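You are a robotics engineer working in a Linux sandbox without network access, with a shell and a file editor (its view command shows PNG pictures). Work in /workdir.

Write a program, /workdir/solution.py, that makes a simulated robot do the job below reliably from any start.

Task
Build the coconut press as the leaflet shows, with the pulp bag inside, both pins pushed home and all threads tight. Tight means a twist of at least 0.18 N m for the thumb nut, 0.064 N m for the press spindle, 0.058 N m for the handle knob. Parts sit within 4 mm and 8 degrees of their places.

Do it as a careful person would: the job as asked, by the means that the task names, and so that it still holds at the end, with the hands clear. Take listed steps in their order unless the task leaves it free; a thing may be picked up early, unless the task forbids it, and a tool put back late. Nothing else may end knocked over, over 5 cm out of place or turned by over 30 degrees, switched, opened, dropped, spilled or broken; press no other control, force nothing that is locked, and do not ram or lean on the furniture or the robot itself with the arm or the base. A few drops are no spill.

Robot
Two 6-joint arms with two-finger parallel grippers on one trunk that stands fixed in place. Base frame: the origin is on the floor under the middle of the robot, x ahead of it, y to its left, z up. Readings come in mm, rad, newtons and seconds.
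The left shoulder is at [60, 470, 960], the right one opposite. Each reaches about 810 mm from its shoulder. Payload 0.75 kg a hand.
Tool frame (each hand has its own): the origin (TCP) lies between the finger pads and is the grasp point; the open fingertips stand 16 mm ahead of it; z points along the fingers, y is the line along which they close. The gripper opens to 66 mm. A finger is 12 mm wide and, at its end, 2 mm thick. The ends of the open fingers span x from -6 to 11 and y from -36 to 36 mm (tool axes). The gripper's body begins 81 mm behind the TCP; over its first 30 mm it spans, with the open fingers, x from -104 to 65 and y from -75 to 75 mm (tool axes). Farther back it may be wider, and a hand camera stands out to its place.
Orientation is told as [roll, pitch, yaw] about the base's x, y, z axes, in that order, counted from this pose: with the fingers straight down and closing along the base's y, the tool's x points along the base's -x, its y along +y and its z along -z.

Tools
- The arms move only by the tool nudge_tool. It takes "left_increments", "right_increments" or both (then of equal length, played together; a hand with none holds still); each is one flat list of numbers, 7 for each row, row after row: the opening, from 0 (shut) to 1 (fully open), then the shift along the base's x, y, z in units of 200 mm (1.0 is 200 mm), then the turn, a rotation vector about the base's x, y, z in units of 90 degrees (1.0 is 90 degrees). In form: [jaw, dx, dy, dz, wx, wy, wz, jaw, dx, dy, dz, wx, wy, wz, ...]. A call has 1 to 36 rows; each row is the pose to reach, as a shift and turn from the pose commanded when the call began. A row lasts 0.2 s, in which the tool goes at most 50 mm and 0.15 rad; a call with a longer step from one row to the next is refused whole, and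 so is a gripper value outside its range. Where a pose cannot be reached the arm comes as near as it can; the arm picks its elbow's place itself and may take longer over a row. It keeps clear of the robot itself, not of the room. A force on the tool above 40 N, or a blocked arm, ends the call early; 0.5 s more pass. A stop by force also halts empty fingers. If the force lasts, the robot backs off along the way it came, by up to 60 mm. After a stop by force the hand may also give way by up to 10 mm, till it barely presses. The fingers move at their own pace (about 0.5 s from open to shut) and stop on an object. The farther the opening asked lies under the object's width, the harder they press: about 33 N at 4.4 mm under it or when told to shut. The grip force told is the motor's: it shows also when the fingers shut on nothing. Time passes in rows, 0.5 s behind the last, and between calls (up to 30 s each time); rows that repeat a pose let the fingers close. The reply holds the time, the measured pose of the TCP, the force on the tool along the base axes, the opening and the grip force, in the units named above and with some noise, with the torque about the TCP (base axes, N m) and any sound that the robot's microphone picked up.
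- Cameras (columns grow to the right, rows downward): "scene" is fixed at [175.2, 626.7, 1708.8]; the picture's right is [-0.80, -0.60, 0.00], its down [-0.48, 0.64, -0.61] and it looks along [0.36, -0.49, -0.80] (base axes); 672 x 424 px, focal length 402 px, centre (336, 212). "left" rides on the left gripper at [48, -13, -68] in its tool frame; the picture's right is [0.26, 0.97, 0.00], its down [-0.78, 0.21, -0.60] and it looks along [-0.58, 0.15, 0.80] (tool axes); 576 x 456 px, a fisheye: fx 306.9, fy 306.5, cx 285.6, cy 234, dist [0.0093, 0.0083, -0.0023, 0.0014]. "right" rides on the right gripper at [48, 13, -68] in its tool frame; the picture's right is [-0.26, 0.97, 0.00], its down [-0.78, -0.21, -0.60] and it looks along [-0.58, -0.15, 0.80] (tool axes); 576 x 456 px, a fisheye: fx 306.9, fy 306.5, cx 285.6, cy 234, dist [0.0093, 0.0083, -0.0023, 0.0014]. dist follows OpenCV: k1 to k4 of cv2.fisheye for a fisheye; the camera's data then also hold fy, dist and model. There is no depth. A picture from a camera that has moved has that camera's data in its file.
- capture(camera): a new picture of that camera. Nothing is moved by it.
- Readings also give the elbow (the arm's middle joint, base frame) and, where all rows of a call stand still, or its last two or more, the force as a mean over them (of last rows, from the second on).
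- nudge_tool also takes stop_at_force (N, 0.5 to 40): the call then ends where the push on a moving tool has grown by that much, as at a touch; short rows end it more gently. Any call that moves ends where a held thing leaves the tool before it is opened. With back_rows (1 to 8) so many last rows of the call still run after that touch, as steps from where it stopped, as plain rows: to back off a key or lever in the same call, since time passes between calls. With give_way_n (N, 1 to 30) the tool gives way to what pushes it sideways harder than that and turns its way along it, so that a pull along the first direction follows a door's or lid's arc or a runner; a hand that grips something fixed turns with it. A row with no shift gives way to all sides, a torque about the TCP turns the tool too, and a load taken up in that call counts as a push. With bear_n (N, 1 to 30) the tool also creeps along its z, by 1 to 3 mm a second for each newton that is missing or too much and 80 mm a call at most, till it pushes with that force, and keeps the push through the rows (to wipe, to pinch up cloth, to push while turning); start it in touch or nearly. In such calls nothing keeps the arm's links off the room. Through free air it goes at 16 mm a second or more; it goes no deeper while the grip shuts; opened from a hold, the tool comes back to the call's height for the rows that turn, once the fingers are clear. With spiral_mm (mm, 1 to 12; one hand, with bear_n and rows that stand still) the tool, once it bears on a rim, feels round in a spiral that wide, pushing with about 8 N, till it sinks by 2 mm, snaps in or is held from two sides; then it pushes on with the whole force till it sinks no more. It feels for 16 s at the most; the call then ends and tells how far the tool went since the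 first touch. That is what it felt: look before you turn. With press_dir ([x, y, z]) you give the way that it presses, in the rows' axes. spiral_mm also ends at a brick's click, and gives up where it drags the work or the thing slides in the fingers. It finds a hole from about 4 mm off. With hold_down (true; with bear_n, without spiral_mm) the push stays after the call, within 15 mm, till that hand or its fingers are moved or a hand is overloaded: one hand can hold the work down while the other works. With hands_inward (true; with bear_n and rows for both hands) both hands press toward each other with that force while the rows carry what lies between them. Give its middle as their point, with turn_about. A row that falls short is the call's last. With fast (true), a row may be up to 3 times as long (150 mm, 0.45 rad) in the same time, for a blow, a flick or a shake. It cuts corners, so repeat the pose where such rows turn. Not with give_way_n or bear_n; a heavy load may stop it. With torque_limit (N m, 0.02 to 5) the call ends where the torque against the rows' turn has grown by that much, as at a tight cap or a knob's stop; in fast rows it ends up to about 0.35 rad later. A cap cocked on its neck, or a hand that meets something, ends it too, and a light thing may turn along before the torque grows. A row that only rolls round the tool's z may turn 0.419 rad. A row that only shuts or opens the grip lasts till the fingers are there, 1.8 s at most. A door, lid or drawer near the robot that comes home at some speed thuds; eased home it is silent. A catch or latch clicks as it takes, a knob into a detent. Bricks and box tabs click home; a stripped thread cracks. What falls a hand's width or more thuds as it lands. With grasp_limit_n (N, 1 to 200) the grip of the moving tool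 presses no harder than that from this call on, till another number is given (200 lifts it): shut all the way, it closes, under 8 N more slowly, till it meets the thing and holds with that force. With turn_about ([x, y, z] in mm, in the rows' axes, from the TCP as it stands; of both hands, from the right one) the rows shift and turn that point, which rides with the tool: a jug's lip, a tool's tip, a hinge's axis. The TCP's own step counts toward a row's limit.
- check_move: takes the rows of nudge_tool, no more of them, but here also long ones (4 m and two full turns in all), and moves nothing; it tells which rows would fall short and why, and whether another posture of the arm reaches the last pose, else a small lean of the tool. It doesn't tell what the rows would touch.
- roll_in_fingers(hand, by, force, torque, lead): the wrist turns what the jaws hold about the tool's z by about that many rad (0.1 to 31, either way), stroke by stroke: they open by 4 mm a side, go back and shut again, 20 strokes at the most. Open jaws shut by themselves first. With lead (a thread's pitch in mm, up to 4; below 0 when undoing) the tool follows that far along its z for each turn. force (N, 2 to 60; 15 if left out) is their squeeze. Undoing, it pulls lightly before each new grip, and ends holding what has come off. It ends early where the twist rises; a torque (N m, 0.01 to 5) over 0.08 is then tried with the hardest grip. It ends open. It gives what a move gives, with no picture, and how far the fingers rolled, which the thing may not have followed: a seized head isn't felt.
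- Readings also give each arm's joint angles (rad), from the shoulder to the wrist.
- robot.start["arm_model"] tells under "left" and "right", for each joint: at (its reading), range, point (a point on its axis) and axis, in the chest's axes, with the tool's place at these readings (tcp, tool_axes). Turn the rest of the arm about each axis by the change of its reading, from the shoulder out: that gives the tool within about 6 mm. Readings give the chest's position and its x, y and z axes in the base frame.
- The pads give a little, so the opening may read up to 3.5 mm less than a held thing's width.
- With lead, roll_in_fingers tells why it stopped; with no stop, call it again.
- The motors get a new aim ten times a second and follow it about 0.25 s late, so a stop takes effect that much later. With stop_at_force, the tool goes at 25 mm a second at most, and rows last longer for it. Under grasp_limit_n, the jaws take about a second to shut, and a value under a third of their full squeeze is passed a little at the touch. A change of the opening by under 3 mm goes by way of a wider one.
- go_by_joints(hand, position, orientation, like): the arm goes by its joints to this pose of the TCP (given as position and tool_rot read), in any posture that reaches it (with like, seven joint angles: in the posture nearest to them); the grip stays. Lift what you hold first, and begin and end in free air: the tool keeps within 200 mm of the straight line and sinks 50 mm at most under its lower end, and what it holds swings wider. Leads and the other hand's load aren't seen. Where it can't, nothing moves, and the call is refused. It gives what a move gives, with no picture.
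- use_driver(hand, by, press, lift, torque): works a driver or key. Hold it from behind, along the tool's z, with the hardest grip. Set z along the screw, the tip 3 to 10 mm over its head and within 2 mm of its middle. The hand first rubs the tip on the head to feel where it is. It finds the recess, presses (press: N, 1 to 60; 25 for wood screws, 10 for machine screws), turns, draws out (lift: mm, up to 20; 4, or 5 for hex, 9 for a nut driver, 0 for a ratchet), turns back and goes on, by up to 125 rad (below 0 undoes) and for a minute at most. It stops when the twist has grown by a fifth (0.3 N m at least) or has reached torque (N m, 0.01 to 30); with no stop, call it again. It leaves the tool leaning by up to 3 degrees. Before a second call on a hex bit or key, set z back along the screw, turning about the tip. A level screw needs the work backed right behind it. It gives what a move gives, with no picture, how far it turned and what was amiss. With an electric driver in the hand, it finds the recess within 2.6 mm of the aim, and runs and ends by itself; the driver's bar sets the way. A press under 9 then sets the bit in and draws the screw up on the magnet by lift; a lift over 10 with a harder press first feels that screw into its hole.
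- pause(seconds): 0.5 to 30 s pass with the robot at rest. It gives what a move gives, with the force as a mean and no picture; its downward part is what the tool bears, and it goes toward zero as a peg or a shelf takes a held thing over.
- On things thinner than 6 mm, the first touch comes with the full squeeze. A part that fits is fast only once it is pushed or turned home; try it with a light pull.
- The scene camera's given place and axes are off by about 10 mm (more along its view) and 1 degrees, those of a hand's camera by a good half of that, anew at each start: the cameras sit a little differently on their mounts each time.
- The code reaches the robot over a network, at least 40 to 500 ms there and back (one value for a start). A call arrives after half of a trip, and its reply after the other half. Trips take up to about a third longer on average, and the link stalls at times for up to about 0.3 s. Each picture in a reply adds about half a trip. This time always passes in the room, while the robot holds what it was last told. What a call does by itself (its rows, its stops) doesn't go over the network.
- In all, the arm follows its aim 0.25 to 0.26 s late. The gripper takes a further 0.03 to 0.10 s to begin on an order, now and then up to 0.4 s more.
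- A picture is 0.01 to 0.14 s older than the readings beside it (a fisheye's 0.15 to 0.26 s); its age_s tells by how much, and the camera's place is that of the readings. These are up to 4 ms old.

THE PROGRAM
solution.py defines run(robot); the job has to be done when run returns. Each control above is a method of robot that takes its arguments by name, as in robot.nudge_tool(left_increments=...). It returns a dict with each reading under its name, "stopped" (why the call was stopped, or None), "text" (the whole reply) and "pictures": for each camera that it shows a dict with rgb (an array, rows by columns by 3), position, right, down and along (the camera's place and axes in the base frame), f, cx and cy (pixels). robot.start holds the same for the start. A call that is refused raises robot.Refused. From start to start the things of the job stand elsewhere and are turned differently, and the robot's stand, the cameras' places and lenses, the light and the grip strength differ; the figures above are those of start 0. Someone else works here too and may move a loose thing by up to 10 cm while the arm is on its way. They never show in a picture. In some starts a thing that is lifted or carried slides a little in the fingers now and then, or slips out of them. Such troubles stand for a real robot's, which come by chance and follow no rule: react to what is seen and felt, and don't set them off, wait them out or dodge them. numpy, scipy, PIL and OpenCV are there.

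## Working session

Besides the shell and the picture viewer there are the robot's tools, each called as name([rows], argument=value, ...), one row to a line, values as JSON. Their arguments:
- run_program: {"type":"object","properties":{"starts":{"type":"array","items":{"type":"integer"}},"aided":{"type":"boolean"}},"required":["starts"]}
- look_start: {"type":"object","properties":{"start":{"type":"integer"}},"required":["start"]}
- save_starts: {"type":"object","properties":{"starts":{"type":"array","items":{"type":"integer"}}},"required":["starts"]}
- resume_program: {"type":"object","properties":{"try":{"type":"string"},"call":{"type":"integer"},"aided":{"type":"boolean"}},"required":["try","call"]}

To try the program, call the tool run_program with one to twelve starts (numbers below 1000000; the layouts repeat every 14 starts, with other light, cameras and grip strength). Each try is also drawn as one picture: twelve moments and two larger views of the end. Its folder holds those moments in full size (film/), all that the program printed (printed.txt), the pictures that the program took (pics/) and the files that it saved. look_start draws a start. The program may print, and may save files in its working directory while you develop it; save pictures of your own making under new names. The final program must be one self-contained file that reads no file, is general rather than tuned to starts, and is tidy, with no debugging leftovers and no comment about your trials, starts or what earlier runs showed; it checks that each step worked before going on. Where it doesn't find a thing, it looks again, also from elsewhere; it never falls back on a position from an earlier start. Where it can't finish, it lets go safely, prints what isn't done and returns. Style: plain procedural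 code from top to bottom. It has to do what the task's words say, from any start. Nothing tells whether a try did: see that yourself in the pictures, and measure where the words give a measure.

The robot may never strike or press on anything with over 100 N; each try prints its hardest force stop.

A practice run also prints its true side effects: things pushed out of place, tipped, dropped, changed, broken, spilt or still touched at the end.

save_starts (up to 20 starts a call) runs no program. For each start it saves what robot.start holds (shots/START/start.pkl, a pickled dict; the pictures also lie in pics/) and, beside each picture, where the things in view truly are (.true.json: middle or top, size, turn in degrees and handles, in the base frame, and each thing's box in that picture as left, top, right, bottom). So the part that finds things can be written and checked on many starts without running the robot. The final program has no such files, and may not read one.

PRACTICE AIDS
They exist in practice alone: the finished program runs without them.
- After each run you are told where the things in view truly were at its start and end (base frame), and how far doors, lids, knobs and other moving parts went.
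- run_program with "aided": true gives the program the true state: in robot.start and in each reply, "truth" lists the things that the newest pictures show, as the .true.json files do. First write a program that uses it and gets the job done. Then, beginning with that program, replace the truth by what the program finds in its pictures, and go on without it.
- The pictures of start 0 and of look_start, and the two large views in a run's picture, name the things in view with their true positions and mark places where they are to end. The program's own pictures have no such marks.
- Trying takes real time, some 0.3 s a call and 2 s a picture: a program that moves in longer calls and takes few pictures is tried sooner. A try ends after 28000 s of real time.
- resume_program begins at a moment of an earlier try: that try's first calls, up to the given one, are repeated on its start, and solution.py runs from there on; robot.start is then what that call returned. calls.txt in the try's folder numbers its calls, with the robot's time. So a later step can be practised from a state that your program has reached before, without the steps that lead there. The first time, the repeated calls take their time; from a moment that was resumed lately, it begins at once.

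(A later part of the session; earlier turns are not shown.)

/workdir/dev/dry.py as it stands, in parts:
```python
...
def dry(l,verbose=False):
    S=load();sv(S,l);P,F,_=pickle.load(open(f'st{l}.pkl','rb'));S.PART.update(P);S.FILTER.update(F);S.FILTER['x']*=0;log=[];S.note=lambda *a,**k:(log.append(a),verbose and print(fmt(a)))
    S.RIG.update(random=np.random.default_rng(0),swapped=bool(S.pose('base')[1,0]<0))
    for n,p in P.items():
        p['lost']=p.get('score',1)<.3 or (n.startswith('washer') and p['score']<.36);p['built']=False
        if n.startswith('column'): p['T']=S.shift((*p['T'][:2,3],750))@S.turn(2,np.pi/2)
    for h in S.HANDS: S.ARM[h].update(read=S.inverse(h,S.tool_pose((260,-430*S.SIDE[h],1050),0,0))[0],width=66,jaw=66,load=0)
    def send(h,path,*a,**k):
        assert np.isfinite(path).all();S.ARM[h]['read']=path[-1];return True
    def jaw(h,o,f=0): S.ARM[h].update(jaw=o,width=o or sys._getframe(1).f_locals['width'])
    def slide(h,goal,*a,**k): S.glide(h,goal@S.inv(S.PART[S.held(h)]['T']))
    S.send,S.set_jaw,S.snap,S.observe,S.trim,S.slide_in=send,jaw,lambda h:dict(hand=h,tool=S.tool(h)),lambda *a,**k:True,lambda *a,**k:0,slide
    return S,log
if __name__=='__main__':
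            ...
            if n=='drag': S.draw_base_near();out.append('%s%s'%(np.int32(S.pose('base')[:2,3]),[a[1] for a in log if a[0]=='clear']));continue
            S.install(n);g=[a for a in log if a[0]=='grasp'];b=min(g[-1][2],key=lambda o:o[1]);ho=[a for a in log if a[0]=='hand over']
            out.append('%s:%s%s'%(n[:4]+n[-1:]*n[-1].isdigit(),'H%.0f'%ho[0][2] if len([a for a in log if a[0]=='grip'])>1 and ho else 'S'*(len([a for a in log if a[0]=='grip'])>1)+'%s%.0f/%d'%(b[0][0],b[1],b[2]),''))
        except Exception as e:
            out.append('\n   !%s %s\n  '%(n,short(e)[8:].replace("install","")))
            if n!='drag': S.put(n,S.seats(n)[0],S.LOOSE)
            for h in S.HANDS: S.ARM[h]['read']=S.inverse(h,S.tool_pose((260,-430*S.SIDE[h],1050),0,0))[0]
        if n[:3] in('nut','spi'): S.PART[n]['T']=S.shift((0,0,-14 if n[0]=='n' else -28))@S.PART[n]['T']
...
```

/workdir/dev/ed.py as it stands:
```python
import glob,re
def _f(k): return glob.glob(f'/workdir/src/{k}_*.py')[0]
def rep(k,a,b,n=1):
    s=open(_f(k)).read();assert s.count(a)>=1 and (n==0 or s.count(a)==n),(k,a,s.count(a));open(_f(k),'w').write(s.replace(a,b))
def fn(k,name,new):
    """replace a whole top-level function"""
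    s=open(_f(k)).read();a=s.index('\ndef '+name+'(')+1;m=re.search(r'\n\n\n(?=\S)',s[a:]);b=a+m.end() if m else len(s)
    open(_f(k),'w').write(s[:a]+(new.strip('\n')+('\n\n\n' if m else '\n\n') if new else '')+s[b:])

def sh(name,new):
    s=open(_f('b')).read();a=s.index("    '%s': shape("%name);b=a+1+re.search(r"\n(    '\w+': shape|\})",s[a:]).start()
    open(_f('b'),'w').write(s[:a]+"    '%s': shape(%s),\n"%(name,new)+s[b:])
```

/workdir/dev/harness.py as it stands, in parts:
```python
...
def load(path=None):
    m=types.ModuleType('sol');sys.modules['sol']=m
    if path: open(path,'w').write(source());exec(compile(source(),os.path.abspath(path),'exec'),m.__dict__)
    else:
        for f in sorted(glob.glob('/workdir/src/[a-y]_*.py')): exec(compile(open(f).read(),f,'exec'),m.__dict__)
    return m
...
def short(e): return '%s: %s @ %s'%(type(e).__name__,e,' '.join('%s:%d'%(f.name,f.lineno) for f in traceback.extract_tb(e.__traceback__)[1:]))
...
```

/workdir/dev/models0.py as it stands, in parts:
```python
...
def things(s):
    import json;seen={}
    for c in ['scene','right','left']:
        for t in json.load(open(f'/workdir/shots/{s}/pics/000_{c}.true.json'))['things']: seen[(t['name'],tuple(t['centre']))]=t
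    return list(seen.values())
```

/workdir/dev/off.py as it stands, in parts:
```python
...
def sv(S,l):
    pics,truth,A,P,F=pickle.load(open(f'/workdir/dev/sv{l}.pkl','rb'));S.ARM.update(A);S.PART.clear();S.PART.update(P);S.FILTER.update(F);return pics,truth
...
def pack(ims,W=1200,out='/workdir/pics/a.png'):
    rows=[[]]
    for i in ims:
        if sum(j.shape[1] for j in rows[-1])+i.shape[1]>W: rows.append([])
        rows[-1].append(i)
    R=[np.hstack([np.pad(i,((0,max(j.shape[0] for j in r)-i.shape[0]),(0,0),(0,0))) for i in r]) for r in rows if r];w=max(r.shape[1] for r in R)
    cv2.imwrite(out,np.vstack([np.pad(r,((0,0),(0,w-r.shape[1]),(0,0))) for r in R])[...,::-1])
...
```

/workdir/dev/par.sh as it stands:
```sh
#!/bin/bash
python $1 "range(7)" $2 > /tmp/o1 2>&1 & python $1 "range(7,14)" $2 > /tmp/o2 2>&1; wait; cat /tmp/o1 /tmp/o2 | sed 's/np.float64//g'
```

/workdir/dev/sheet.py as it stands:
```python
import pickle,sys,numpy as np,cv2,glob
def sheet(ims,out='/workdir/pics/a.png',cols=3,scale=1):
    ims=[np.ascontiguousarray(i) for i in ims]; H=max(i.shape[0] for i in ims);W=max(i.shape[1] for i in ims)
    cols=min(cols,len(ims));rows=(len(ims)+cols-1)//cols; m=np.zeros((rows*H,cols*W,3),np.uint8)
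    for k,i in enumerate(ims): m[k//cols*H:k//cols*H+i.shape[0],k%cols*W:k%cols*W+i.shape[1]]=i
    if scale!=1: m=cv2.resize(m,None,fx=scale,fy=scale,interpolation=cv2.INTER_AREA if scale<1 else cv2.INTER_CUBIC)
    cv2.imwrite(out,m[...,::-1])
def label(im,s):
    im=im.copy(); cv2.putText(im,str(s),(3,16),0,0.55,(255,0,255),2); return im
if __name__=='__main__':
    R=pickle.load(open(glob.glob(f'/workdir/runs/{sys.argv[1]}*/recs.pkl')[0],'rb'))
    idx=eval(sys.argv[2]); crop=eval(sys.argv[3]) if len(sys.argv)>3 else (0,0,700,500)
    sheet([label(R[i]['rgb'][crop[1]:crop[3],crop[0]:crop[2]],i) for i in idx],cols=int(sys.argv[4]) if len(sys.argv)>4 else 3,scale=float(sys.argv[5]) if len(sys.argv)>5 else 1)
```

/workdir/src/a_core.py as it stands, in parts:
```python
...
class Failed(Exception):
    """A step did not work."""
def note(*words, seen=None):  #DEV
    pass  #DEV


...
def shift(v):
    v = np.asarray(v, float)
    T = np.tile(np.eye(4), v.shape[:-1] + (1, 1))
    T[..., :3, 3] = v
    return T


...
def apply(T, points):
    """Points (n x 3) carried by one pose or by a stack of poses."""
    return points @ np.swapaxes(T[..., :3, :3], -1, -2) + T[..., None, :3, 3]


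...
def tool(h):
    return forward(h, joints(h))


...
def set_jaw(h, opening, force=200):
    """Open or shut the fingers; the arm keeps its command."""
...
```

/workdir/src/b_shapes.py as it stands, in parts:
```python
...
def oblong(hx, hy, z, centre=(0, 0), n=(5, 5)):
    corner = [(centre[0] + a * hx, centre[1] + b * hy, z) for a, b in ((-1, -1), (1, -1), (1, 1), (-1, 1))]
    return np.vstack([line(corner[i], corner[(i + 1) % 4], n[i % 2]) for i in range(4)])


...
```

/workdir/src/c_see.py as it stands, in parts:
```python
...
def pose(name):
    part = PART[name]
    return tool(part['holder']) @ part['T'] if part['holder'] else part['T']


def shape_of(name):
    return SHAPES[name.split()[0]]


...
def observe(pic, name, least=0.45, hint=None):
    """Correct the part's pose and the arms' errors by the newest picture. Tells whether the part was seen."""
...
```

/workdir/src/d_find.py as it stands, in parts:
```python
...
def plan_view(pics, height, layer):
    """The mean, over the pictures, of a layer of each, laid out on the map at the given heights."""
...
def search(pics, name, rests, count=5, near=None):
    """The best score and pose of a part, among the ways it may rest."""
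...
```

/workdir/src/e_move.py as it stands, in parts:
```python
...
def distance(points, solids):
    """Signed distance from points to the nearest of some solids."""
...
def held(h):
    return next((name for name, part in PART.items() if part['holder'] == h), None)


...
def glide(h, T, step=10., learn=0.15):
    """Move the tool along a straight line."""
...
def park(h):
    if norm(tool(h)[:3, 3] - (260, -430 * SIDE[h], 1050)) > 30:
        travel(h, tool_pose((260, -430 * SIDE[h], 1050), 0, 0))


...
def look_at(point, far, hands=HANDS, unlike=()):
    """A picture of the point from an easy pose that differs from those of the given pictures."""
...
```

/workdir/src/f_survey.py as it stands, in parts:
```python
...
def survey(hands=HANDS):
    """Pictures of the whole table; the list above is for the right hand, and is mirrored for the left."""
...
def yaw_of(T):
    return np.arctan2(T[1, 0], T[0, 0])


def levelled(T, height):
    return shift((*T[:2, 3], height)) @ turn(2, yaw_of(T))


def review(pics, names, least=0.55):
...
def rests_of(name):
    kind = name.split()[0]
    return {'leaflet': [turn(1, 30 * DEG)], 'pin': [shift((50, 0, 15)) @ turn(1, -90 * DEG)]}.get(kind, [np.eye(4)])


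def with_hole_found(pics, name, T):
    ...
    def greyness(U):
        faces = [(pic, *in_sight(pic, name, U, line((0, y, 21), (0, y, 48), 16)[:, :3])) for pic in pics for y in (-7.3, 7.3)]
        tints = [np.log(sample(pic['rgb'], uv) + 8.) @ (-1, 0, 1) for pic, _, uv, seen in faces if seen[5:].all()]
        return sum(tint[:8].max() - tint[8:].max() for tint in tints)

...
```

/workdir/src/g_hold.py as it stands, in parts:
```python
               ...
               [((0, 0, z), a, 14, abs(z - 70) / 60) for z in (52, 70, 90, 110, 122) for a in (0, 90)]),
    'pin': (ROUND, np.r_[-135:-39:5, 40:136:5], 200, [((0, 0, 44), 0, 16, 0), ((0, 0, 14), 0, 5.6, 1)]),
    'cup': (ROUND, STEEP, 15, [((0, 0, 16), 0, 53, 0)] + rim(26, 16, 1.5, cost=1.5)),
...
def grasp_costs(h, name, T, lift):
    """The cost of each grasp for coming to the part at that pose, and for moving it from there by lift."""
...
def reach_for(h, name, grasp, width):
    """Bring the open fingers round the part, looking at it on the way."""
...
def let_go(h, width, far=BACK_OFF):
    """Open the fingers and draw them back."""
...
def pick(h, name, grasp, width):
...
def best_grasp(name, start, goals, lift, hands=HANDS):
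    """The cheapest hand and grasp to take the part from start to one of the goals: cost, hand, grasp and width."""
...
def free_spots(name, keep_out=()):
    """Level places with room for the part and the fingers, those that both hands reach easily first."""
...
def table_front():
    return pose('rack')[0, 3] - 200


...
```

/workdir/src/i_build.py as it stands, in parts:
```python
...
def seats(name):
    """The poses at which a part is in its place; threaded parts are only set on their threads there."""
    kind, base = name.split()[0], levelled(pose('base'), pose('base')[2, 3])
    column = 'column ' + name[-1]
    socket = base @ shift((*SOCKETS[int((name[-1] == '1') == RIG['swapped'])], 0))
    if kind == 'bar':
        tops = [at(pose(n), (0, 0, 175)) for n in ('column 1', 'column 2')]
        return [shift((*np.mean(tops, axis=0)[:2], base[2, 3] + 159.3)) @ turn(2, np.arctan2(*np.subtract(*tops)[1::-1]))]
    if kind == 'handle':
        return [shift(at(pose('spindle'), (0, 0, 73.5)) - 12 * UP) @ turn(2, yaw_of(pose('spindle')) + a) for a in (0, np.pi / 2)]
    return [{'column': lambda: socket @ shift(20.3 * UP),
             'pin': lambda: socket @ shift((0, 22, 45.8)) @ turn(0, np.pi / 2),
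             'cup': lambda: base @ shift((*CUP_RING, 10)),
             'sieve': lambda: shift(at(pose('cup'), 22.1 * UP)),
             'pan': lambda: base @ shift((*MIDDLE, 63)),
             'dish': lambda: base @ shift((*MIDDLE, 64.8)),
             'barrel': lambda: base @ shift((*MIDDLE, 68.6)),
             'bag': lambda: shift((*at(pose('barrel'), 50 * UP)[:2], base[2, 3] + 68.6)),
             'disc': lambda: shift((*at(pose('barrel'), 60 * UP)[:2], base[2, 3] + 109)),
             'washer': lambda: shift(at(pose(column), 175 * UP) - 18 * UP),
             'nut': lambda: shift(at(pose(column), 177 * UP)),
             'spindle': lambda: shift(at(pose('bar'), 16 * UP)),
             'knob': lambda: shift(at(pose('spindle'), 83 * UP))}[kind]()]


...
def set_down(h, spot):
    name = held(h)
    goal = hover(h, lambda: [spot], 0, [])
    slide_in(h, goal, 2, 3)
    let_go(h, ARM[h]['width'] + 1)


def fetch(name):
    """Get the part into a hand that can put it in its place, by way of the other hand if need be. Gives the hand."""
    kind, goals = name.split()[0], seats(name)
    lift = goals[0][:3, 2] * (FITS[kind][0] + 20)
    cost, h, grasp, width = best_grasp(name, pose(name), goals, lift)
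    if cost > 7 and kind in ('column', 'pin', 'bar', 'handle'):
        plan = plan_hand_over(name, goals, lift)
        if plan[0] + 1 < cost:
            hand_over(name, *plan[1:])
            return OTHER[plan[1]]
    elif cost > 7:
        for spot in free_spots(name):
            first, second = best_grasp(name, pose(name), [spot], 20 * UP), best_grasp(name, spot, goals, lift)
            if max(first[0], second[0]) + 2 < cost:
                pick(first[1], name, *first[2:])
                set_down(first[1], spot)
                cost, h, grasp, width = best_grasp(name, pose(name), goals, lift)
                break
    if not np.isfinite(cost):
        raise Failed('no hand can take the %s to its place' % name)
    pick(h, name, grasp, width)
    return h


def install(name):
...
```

```bash
cd /workdir/dev; python - <<'E'
from ed import *
rep('f',"return sum(tint[:8].max() - tint[8:].max() for tint in tints)","return sum(tint[:8].max() - tint[8:].max() for tint in tints) + 0.4 * abs(U[:3, 1] @ pose('rack')[:3, 0])")
E
time bash par.sh dry.py 2>&1 | cut -c1-330
```

```text
0 colu1:r7/60 
   !column 2 no hand can take the column 2 to its place @ :72 fetch:64
   pin 1:r2/70 
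   !pin 2 no hand can take the pin 2 to its place @ :72 fetch:64
   cup:Sr6/45 siev:Sr6/45 pan:l5/40 dish:l6/30 barr:l3/35 bag:l5/40 disc:l3/40 
   !bar no hand can take the bar to its place @ :72 fetch:64
   wash1:r5/45 
   !washer 2 no hand can take the washer 2 to its place @ :72 fetch:64
   nut 1:r4/45 
   !nut 2 no hand can take the nut 2 to its place @ :72 fetch:64
   spin:Sl3/45 hand:H5 knob:Sl4/45 8
1 colu1:r3/40 colu2:H4 pin 1:r3/75 
   !pin 2 no hand can take the pin 2 to its place @ :72 fetch:64
   cup:l2/15 siev:l2/15 pan:l3/25 dish:l5/30 barr:l2/25 bag:l3/30 disc:l2/35 
   !bar no hand can take the bar to its place @ :72 fetch:64
   wash1:r3/30 wash2:Sl3/20 nut 1:r3/30 nut 2:Sl2/20 spin:r4/50 hand:r5/35 knob:l6/40 7
2 colu1:r3/30 colu2:H4 pin 1:r2/75 
   !pin 2 no hand can take the pin 2 to its place @ :72 fetch:64
   cup:l2/20 siev:l2/20 pan:l5/30 dish:l5/30 barr:l2/30 bag:l3/35 disc:l2/35 bar:H7 wash1:r4/25 wash2:Sl3/20 nut 1:r4/30 nut 2:Sl2/25 spin:r3/45 hand:r3/35 knob:r4/45 7
3 colu1:r2/50 colu2:H4 pin 1:r2/75 
   !pin 2 no hand can take the pin 2 to its place @ :72 fetch:64
   cup:l2/15 siev:l2/15 pan:l3/25 dish:l5/30 barr:l2/25 bag:Sl3/30 disc:l2/30 bar:r9/50 wash1:r4/30 wash2:Sl3/20 nut 1:r3/30 nut 2:l2/20 spin:r4/50 hand:H6 knob:r4/45 9
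4 colu1:r2/50 colu2:r4/60 pin 1:r4/95 
   !pin 2 no hand can take the pin 2 to its place @ :72 fetch:64
   cup:l15/45 siev:r7/40 pan:l3/20 dish:l5/25 barr:l2/25 bag:r2/25 disc:l2/30 
   !bar no hand can take the bar to its place @ :72 fetch:64
   wash1:r3/15 wash2:l4/25 nut 1:r2/20 nut 2:l2/15 spin:r2/30 hand:r3/30 knob:r3/30 9
5 colu1:r2/50 colu2:H4 pin 1:r2/80 
   !pin 2 no hand can take the pin 2 to its place @ :72 fetch:64
   cup:l1/10 siev:l2/10 pan:l3/20 dish:l5/25 barr:l2/15 bag:r2/30 disc:l2/20 bar:r7/30 wash1:r3/20 wash2:Sl3/15 nut 1:r2/20 nut 2:Sl2/15 spin:r2/35 hand:r6/30 knob:r3/35 7
6 colu1:H5 colu2:r2/50 pin 1:r4/50 pin 2:r2/50 cup:Sr2/10 siev:r3/20 pan:l3/15 dish:l5/25 barr:l2/20 bag:r2/30 disc:l2/25 bar:r7/35 wash1:l5/45 wash2:r3/20 nut 1:r5/45 nut 2:r4/40 spin:r2/35 hand:r3/40 knob:r3/35 7
7 colu1:r3/30 colu2:H4 pin 1:r2/75 
   !pin 2 no hand can take the pin 2 to its place @ :72 fetch:64
   cup:l2/20 siev:l2/15 pan:l4/25 dish:l5/30 barr:l2/30 bag:l4/35 disc:l2/35 bar:r10/50 
   !washer 1 no hand can take the washer 1 to its place @ :72 fetch:64
   wash2:Sl3/20 nut 1:r2/30 nut 2:Sl2/20 spin:r3/45 hand:r4/45 knob:r4/45 7
8 colu1:r2/50 colu2:r4/60 pin 1:r3/90 
   !pin 2 no hand can take the pin 2 to its place @ :72 fetch:64
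   cup:l2/15 siev:l2/15 pan:l3/20 dish:l5/25 barr:l2/25 bag:r2/25 disc:l2/30 
   !bar no hand can take the bar to its place @ :72 fetch:64
   wash1:r3/15 wash2:r5/45 nut 1:r2/15 nut 2:r4/45 spin:l3/35 hand:r10/40 knob:r3/30 5
9 colu1:r3/40 colu2:H4 pin 1:r2/75 
   !pin 2 no hand can take the pin 2 to its place @ :72 fetch:64
   cup:l4/30 siev:l3/30 pan:l2/5 dish:l5/20 barr:l1/0 bag:Sl1/15 disc:l2/15 bar:H9 wash1:r5/30 wash2:Sl4/30 nut 1:r3/35 nut 2:l5/35 spin:r4/50 hand:r6/55 knob:l5/40 7
10 colu1:r3/30 colu2:H4 pin 1:r2/75 
   !pin 2 no hand can take the pin 2 to its place @ :72 fetch:64
   cup:l2/15 siev:l2/15 pan:l3/30 dish:l5/30 barr:l2/30 bag:l4/35 disc:l3/35 
   !bar no hand can take the bar to its place @ :72 fetch:64
   wash1:r3/25 wash2:Sl4/25 nut 1:r2/30 nut 2:Sl2/25 spin:r3/45 hand:H6 knob:r4/45 7
11 
   !column 1 no hand can take the column 1 to its place @ :72 fetch:64
   colu2:r4/60 
   !pin 1 no hand can take the pin 1 to its place @ :72 fetch:64
   pin 2:r3/65 cup:Sr4/40 siev:Sr4/40 
   !pan no hand can take the pan to its place @ :72 fetch:64
   dish:l6/35 barr:l3/35 
   !bag no hand can take the bag to its place @ :72 fetch:64
   disc:l4/40 
   !bar no hand can take the bar to its place @ :72 fetch:64
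   
   !washer 1 no hand can take the washer 1 to its place @ :72 fetch:64
   wash2:Sl3/25 
   !nut 1 no hand can take the nut 1 to its place @ :72 fetch:64
   nut 2:Sl2/25 spin:Sl3/45 hand:H6 knob:Sl4/45 12
12 colu1:r2/50 colu2:r3/60 pin 1:r2/80 pin 2:r3/50 cup:l2/20 siev:l2/20 pan:l3/25 dish:l5/30 barr:l2/30 bag:r2/25 disc:r2/25 bar:r3/30 wash1:r3/15 wash2:r5/45 nut 1:r4/40 nut 2:r4/45 
   !spindle no hand can take the spindle to its place @ :72 fetch:64
   hand:r4/30 knob:r3/30 6
13 colu1:r2/50 
   !column 2 no hand can take the column 2 to its place @ :72 fetch:64
   pin 1:r3/45 pin 2:r5/40 cup:Sr2/15 siev:r2/20 pan:l3/25 dish:l5/30 barr:l2/30 bag:r3/30 disc:l3/35 
   !bar no hand can take the bar to its place @ :72 fetch:64
   wash1:r3/20 
   !washer 2 no hand can take the washer 2 to its place @ :72 fetch:64
   nut 1:r2/20 
   !nut 2 no hand can take the nut 2 to its place @ :72 fetch:64
   spin:r2/35 hand:r7/40 knob:r3/35 8
real	0m54.973s
user	1m45.699s
sys	0m0.457s
```

```bash
cd /workdir/dev; cat > e.py <<'E'
from ed import *
rep('g',"[((0, 0, 44), 0, 16, 0), ((0, 0, 14), 0, 5.6, 1)])","[((0, 0, z), 0, 16, abs(z - 44) / 15) for z in (36, 44, 50)])")
rep('i','''def fetch(name):''','''def move_aside(name, keep_out=()):
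    """Put a part down at another free place."""
    options = [(*best_grasp(name, pose(name), [spot], 20 * UP), spot) for spot in free_spots(name, keep_out)]
    cost, h, grasp, width, spot = min(options, key=lambda option: option[0], default=[np.inf] * 5)
    if not np.isfinite(cost):
        raise Failed('the %s cannot be moved aside' % name)
    note('clear', name)  #DEV
    pick(h, name, grasp, width)
    set_down(h, spot)


def base_goal():
    """Where the hands can work on the base best: near the table's edge, and clear of both boards."""
    T = pose('base')
    plate = apply(T, oblong(112, 99, 0, n=(30, 30))[:, :3])
    right, left = [apply(pose(name), shape_of(name)['edges'][:, :3])[:, 1] for name in ('rack', 'board')]
    aside = np.clip(-at(T, (*MIDDLE, 0))[1], right.max() + 18 - plate[:, 1].min(), left.min() - 18 - plate[:, 1].max())
    return shift((table_front() + 18 - plate[:, 0].min(), aside, 0)) @ T


def draw_base_near():
    """Slide the base toward the robot by one of its sockets, after moving aside what lies in its way."""
    start, goal = pose('base'), base_goal()
    way = (goal - start)[:3, 3]
    if way[0] > -25:
        return
    lane = [('base', shift(share * way) @ start) for share in (0, 0.5, 1, 1 - 15 / way[0])]
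    for name in ORDER:
        points = apply(pose(name), shape_of(name)['edges'][:, :3])
        if not PART[name]['lost'] and any(distance(apply(inv(T), points), [box(112, 99, 0, 99)]).min() < 6 for _, T in lane[1:]):
            move_aside(name, lane)
    cost, h, grasp, width = best_grasp('base', start, [goal], UP)
    if not np.isfinite(cost):
        raise Failed('no hand can take hold of the base')
    park(OTHER[h])
    reach_for(h, 'base', grasp, width)
    set_jaw(h, 0)
    grasp = inv(pose('base')) @ tool(h)
    for _ in range(12):
        left = ((goal @ grasp) - tool(h))[:3, 3] * (1, 1, 0)
        note('  drag', left)  #DEV
        if norm(left) < 7 or ARM[h]['width'] < width - 6:
            break
        glide(h, shift(left / norm(left) * min(8, 50 - norm(left))) @ goal @ grasp, 5, 0)
    put('base', shift((tool(h) - goal @ grasp)[:3, 3] * (1, 1, 0)) @ levelled(goal, TABLE), 8 * FLAT)
    let_go(h, width + 8)
    locate('base')


def glance(point, count):
    """Pictures of a place from several sides, each steadied on the big things."""
    pics = []
    for _ in range(count):
        pics.append(look_at(point, 190, [h for h in HANDS if not held(h)], pics))
        for name in ('fingers', 'rack', 'board', 'base'):
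            observe(pics[-1], name, 0.55)
    return pics


def locate(name):
    """Find a part again: first round where it was, then all over the table."""
    near = np.r_[pose(name)[:2, 3], TABLE + 20]
    for whole_table in (False, True):
        pics = survey() if whole_table else glance(near, 4)
        review(pics, ['rack', 'board', 'base'] if whole_table else [])
        score, T = search(pics, name, rests_of(name), 5, None if whole_table else near)
        note('LOCATE', name, whole_table, score, T[:3, 3], T[2, 2])  #DEV
        if score > (0.33 if whole_table else 0.42):
            if name == 'base':
                put(name, levelled(T, TABLE), 3 * FLAT)
                review(pics, ['rack', 'board', 'base'])
            else:
                put(name, T, LOOSE)
            return
    PART[name]['lost'] = True
    raise Failed('the %s was not found' % name)


def pair_up(kind):
    """Of two like parts, let the one farther left go to the socket farther left."""
    one, two = kind + ' 1', kind + ' 2'
    if (pose(one) - pose(two))[1, 3] * (seats('column 1')[0] - seats('column 2')[0])[1, 3] < 0:
        PART[one], PART[two] = PART[two], PART[one]


def fetch(name):''')
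rep('i',"SOCKETS[int((name[-1] == '1') == RIG['swapped'])]","SOCKETS[int((name[-1] == '1') == RIG['swapped'])]")
E
python e.py
python - <<'E'
s=open('dry.py').read()
s=s.replace("bool(S.pose('base')[1,0]<0)","bool(S.pose('base')[0,0]>0)").replace("    return S,log","    S.locate=lambda n:0\n    return S,log").replace("            S.install(n);","            if n[-1]=='1': S.PART[n[:-1]+'2']['lost']=False;S.pair_up(n[:-2])\n            S.install(n);")
s=s.replace("'\\n   !%s %s\\n  '%(n,short(e)[8:].replace(\"install\",\"\"))","'!%s<%s>'%(n,short(e).split(' @')[-1].split()[-1] if 'Failed' in short(e) else short(e))")
open('dry.py','w').write(s)
E
time bash par.sh dry.py 2>&1 | cut -c1-400
```

```text
0 [511  11]['bag', 'washer 2', 'knob'] colu1:H6 colu2:r3/30 pin 1:r9/50 pin 2:r2/45 cup:linf/45 siev:l5/40 pan:l3/20 dish:l5/25 barr:l2/15 bag:r5/40 disc:l2/20 !bar<fetch:149> wash1:l4/40 wash2:r4/30 !nut 1<fetch:149> nut 2:r2/25 spin:r6/50 hand:r3/35 knob:r4/45 7
1 [426   6]['cup', 'bag', 'nut 1', 'knob'] colu1:H4 colu2:r2/50 pin 1:r4/40 pin 2:r3/85 cup:l2/10 siev:l2/10 pan:l3/0 dish:l5/25 barr:l2/15 bag:r2/25 disc:l2/25 !bar<fetch:149> wash1:r5/45 wash2:r4/15 nut 1:l2/10 nut 2:r2/15 spin:r2/30 hand:r3/25 knob:r3/30 10
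2 [419  10]['bag'] colu1:r2/50 colu2:r3/60 pin 1:r2/80 pin 2:r3/40 cup:l2/15 siev:l2/15 pan:l3/0 dish:l5/25 barr:l2/15 bag:r2/25 disc:l2/20 bar:r3/30 wash1:r5/20 wash2:Sr5/45 nut 1:r2/15 nut 2:r7/40 spin:r2/30 hand:r2/25 knob:r3/30 6
3 [425  14]['nut 2'] colu1:r2/50 colu2:r3/60 pin 1:r2/80 pin 2:r13/60 cup:l1/10 siev:l2/5 pan:l2/0 dish:l5/25 barr:l2/15 bag:r2/25 disc:l2/20 bar:r6/45 wash1:r3/15 wash2:r5/45 nut 1:r2/15 nut 2:l2/10 spin:r2/30 hand:r4/25 knob:r3/30 8
4 [393  -7]['sieve', 'washer 2', 'nut 2'] colu1:r2/50 colu2:r2/40 pin 1:r5/70 !pin 2<fetch:149> cup:l3/25 siev:l3/20 pan:l2/15 dish:l5/20 barr:l1/0 bag:r1/10 disc:l1/10 !bar<fetch:149> wash1:r3/5 wash2:r4/30 nut 1:r2/15 nut 2:l2/5 spin:r1/15 hand:r2/10 knob:r2/15 11
5 [360   4]['cup', 'nut 1'] colu1:r3/40 colu2:r2/60 pin 1:r3/50 pin 2:r2/50 cup:l1/5 siev:l2/5 pan:l2/15 dish:l5/25 barr:l1/0 bag:r1/15 disc:l1/15 bar:r5/15 wash1:r4/35 wash2:r3/5 nut 1:r3/35 nut 2:l3/35 spin:r2/20 hand:r6/25 knob:r2/20 9
6 [383 -33]['washer 1', 'spindle'] colu1:r2/60 colu2:r2/40 pin 1:r3/55 pin 2:r3/50 cup:l3/30 siev:r3/20 pan:l2/5 dish:l5/25 barr:l1/0 bag:r1/10 disc:l2/15 bar:r2/25 wash1:r4/30 wash2:l3/10 nut 1:r3/25 nut 2:r4/40 spin:r2/20 hand:r2/20 knob:r2/20 8
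7 [418   4]['sieve'] colu1:H4 colu2:r2/50 pin 1:r4/50 pin 2:r2/80 cup:l2/15 siev:r2/10 pan:l3/5 dish:l5/25 barr:l2/15 bag:r2/20 disc:l2/20 bar:r6/45 !washer 1<fetch:149> wash2:r3/20 nut 1:r4/45 nut 2:r2/10 spin:r2/25 hand:r2/20 knob:r2/30 8
8 [444  32]['sieve'] colu1:r4/60 colu2:r2/60 !pin 1<fetch:149> pin 2:r3/90 cup:l1/5 siev:r4/35 pan:l2/5 dish:l5/25 barr:l2/15 bag:r2/20 disc:l2/20 !bar<fetch:149> wash1:r4/40 wash2:r3/10 nut 1:r3/40 nut 2:r2/20 spin:l2/30 hand:r10/40 knob:r3/25 8
9 [437   6]['sieve', 'nut 1', 'knob'] colu1:r6/60 colu2:r2/50 pin 1:r3/45 pin 2:r2/45 cup:l3/30 siev:l3/30 pan:l2/5 dish:l5/25 barr:l1/0 bag:r2/25 disc:l2/15 bar:r9/50 wash1:r5/45 wash2:r3/15 nut 1:l4/35 nut 2:r2/15 spin:r2/30 hand:r3/30 knob:r3/35 7
10 [421  14]['sieve', 'bag', 'nut 1'] colu1:H4 colu2:r2/50 pin 1:r4/40 pin 2:r2/80 cup:l1/5 siev:l2/5 pan:l2/0 dish:l5/25 barr:l2/15 bag:r2/25 disc:l2/20 !bar<fetch:149> wash1:r5/45 wash2:r3/10 nut 1:l2/10 nut 2:r2/20 spin:r2/30 hand:r4/15 knob:r3/30 9
11 [514  17][] colu1:H5 colu2:r3/30 pin 1:r4/40 pin 2:r2/70 cup:l6/35 siev:l4/30 pan:linf/45 dish:l5/30 barr:l2/20 bag:r5/40 disc:l2/25 !bar<fetch:149> wash1:Sl6/45 wash2:r4/35 nut 1:Sl5/45 nut 2:r3/35 spin:r5/45 hand:r4/45 knob:r5/45 6
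12 [366   0]['disc'] colu1:r2/60 colu2:r2/50 pin 1:r2/85 pin 2:r3/50 cup:l1/5 siev:l2/10 pan:l2/5 dish:l5/25 barr:l1/0 bag:r1/15 disc:l1/15 bar:r2/20 wash1:r3/5 wash2:r4/35 nut 1:r2/10 nut 2:r5/40 !spindle<fetch:149> hand:r3/25 knob:r2/20 7
13 [398 -33]['sieve', 'nut 2'] colu1:r3/50 colu2:r2/50 pin 1:r2/45 pin 2:r3/50 cup:l4/30 siev:l3/30 pan:l2/5 dish:l5/25 barr:l1/5 bag:r1/15 disc:l2/15 !bar<fetch:149> wash1:r5/30 wash2:r3/10 nut 1:r3/30 nut 2:r2/5 spin:r2/20 hand:r3/20 knob:r2/20 8
real	0m58.364s
user	1m50.579s
sys	0m0.440s
```

```bash
cd /workdir/dev; cat > e.py <<'E'
from ed import *
fn('i','base_goal','''def plan_drag():
    """The best shift of the base toward the robot, between the boards; the lane it needs; the parts that lie in it."""
    T = pose('base')
    plate = apply(T, oblong(112, 99, 0, n=(30, 30))[:, :3])
    outlines = {name: apply(pose(name), shape_of(name)['edges'][:, :3]) for name in PART if not PART[name]['lost']}
    sides = outlines['rack'][:, 1].max() + 15 - plate[:, 1].min(), outlines['board'][:, 1].min() - 15 - plate[:, 1].max()
    options = []
    for way in [np.zeros(3)] + [np.array([x, y, 0]) for x in np.arange(table_front() + 18 - plate[:, 0].min(), -15, 8)
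                                for y in np.linspace(*sides, 6)]:
        lane = [shift(share * way) @ T for share in (0.3, 0.65, 1, 1 - 8 / min(way[0], -1))]
        blocking = [name for name in ORDER if name in outlines and way.any()
                    and distance(apply(inv(lane), outlines[name]), [box(112, 99, 0, 99)]).min() < 6]
        far = norm(at(lane[2], (*MIDDLE, 220)) - SHOULDER['right'])
        options.append((np.exp((far - 540) / 50) + len(blocking) + 0.3 * way.any(), way, lane, blocking))
    return min(options, key=lambda option: option[0])[1:]''')
rep('i','''    start, goal = pose('base'), base_goal()
    way = (goal - start)[:3, 3]
    if way[0] > -25:
        return
    lane = [('base', shift(share * way) @ start) for share in (0, 0.5, 1, 1 - 15 / way[0])]
    for name in ORDER:
        points = apply(pose(name), shape_of(name)['edges'][:, :3])
        if not PART[name]['lost'] and any(distance(apply(inv(T), points), [box(112, 99, 0, 99)]).min() < 6 for _, T in lane[1:]):
            move_aside(name, lane)
    cost, h, grasp, width = best_grasp('base', start, [goal], UP)
''','''    way, lane, blocking = plan_drag()
    if not way.any():
        return
    for name in blocking:
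        move_aside(name, [('base', T) for T in lane])
    goal = shift(way) @ pose('base')
    cost, h, grasp, width = best_grasp('base', pose('base'), [goal], UP)
''')
E
python e.py
cat > why.py <<'E'
from dry import *
for l,n in eval(sys.argv[1]):
    S,log=dry(l);S.draw_base_near()
    for m in S.ORDER[:S.ORDER.index(n)]:
        if m[-1]=='1': S.pair_up(m[:-2])
        S.put(m,S.seats(m)[0],S.LOOSE)
    if n[-1]=='1': S.pair_up(n[:-2])
    g=S.seats(n)[0];tl=S.HOLDS[n.split()[0]][1];print(l,n,S.pose(n)[:3,3],round(S.yaw_of(S.pose(n))*57.3),'->',g[:3,3],round(S.yaw_of(g)*57.3),'near',[(m,int(d)) for m in S.PART if m!=n and not S.PART[m]['lost'] for d in [S.distance(S.apply(S.inv(S.pose(m))@S.pose(n),S.shape_of(n)['edges'][:,:3]),S.shape_of(m)['solids'][m in('rack',):]).min()] if d<15])
    for h in S.HANDS:
        for w,T,lift in (('pick',S.pose(n),45*S.UP),('put',g,g[:3,2]*(S.FITS[n.split()[0]][0]+20))):
            c=S.grasp_costs(h,n,T,lift).min(0)
            if np.isfinite(c).any(): print('  ',h,w,np.isfinite(c).sum(),[(int(k//len(tl)),int(tl[k%len(tl)]),int(c[k])) for k in np.argsort(c)[:5] if np.isfinite(c[k])])
E
python why.py "[(0,'bar'),(1,'bar'),(4,'bar'),(8,'bar'),(10,'bar'),(11,'bar'),(13,'bar'),(4,'pin 2'),(8,'pin 1'),(7,'washer 1'),(12,'spindle'),(0,'nut 1')]"
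```

```text
0 bar [ 758.  -330.3  748.9] 121 -> [507.1  41.8 899.3] 7 near []
   left put 59 [(0, 40, 0), (6, -35, 0), (6, -40, 0), (0, 35, 0), (0, 45, 0)]
   right put 25 [(0, 50, 0), (6, -50, 0), (0, 55, 0), (6, -45, 0), (6, -55, 0)]
1 bar [ 687.6 -154.7  747.9] 94 -> [460.7   3.2 899.3] 89 near [('rack', 5)]
   left put 74 [(6, -30, 0), (0, 30, 0), (0, 35, 0), (6, -35, 0), (5, -35, 0)]
   right put 70 [(6, -30, 0), (0, 30, 0), (0, 35, 0), (6, -35, 0), (5, -35, 0)]
4 bar [ 653.2 -318.   742.8] 95 -> [400.5 -20.9 899.3] -85 near []
   left put 97 [(0, 20, 0), (0, 25, 0), (0, 30, 0), (0, 15, 0), (1, 20, 0)]
   right put 126 [(0, 20, 0), (0, 15, 0), (6, -20, 0), (0, 25, 0), (6, -25, 0)]
8 bar [ 719.2 -269.   748. ] 115 -> [433.9 -44.1 899.3] 1 near [('rack', 4)]
   left put 33 [(0, 50, 0), (6, -45, 0), (0, 45, 0), (6, -50, 0), (0, 55, 0)]
   right put 121 [(0, 20, 0), (6, -20, 0), (6, -15, 0), (0, 15, 0), (0, 25, 0)]
10 bar [ 722.3 -176.5  747.8] 125 -> [454.5  10.5 899.3] 89 near []
   left put 83 [(0, 30, 0), (6, -30, 0), (6, -25, 0), (0, 25, 0), (0, 35, 0)]
   right put 70 [(0, 30, 0), (6, -30, 0), (0, 35, 0), (6, -35, 0), (5, -35, 0)]
11 bar [ 699.7 -262.5  759.7] 89 -> [522.1  46.6 899.3] -13 near [('rack', 0)]
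   left put 73 [(0, 30, 0), (0, 25, 0), (0, 35, 0), (6, -30, 0), (6, -35, 0)]
13 bar [ 675.2 -274.1  743. ] 104 -> [446.7 -26.7 899.3] 1 near []
   left put 43 [(0, 45, 0), (6, -40, 0), (0, 40, 0), (6, -45, 0), (0, 50, 0)]
   right put 96 [(6, -25, 0), (0, 25, 0), (0, 30, 0), (6, -30, 0), (5, -30, 0)]
4 pin 2 [ 384.4 -309.5  768.1] 180 -> [370.5  71.9 785.8] 95 near [('rack', 0)]
   left put 3 [(2, -70, 2), (1, -70, 4), (0, -70, 14)]
   right pick 96 [(2, -110, 0), (2, -105, 0), (1, -105, 0), (1, -110, 0), (2, -115, 0)]
8 pin 1 [ 433.4 -264.4  766.3] 0 -> [529.4 -63.9 785.8] -179 near [('rack', -2)]
   left put 18 [(2, -40, 1), (2, -45, 1), (2, -50, 1), (2, -55, 1), (1, -40, 1)]
   right pick 112 [(2, -100, 0), (2, -95, 0), (1, -95, 0), (1, -100, 0), (2, -105, 0)]
7 washer 1 [655.4  75.1 739.9] 0 -> [452.   96.1 917.3] 0 near []
   left put 19 [(0, 30, 1), (0, -30, 1), (0, 25, 1), (0, -25, 1), (0, 35, 1)]
   right put 4 [(0, 45, 1), (0, -45, 1), (0, 40, 1), (0, -40, 2)]
12 spindle [682.1 -32.9 741.5] 31 -> [399.  -36.9 915.3] 0 near []
   left put 22 [(0, 35, 0), (0, 30, 0), (0, 40, 0), (0, -40, 0), (0, 45, 0)]
   right put 27 [(0, 20, 0), (0, 25, 0), (0, 30, 0), (0, -30, 0), (0, 35, 0)]
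0 nut 1 [ 691.3 -120.5  749.5] 0 -> [601.4  53.3 937.3] 0 near []
   left put 4 [(0, 45, 0), (0, -45, 0), (0, 40, 1), (0, -40, 1)]
```

```bash
cd /workdir/dev; cat > c.py <<'E'
from off import *
S=load();ims=[]
for l in range(14):
    pics,truth=sv(S,l);P,F,lg=pickle.load(open(f'st{l}.pkl','rb'));S.PART.update(P)
    b=[t for t in truth if t['name']=='cross bar'][0]
    far={n:int(min(S.norm((S.pose(n)[:3,3]-S.SHOULDER[h])[:2]) for h in S.HANDS)) for n in S.ORDER}
    print(l,'rack',np.int32(S.pose('rack')[:2,3]),'bar',np.int32(b['centre']),round(S.yaw_of(S.pose('bar'))*57.3),{n:d for n,d in far.items() if d>650})
    if l in (0,1,8,10,4,13):
        v=S.plan_view(pics,755,lambda r:r.astype(np.float32))[20:350,40:420][::-1,::-1]
        ims.append(label(np.ascontiguousarray(np.uint8(np.clip(v*1.15,0,255))),l))
pack(ims)
E
python c.py
```

```text
0 rack [ 562 -259] bar [ 753 -333  755] 121 {'bar': 711, 'washer 1': 653, 'nut 2': 721, 'spindle': 721}
1 rack [ 510 -264] bar [ 680 -151  755] 94 {'bar': 702}
2 rack [ 506 -263] bar [ 446 -425  753] 4 {'nut 1': 654}
3 rack [ 514 -256] bar [ 693 -266  760] 65 {'bar': 673}
4 rack [ 459 -310] bar [ 650 -320  749] 95 {}
5 rack [ 449 -266] bar [ 570 -315  766] 90 {}
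6 rack [ 455 -311] bar [ 659 -367  761] 8 {'nut 2': 677}
7 rack [ 508 -264] bar [ 727 -227  755] 44 {'bar': 709, 'washer 1': 714}
8 rack [ 508 -263] bar [ 719 -266  754] 115 {'bar': 689, 'spindle': 660, 'handle': 724}
9 rack [ 507 -254] bar [ 672 -178  763] 170 {'bar': 680, 'nut 2': 682}
10 rack [ 510 -258] bar [ 721 -179  754] 125 {'bar': 724}
11 rack [ 565 -261] bar [ 691 -262  767] 89 {'bar': 672, 'washer 2': 663, 'spindle': 714}
12 rack [ 456 -312] bar [ 591 -312  767] 90 {'nut 1': 687, 'spindle': 760, 'handle': 659}
13 rack [ 459 -313] bar [ 672 -274  749] 104 {}
```

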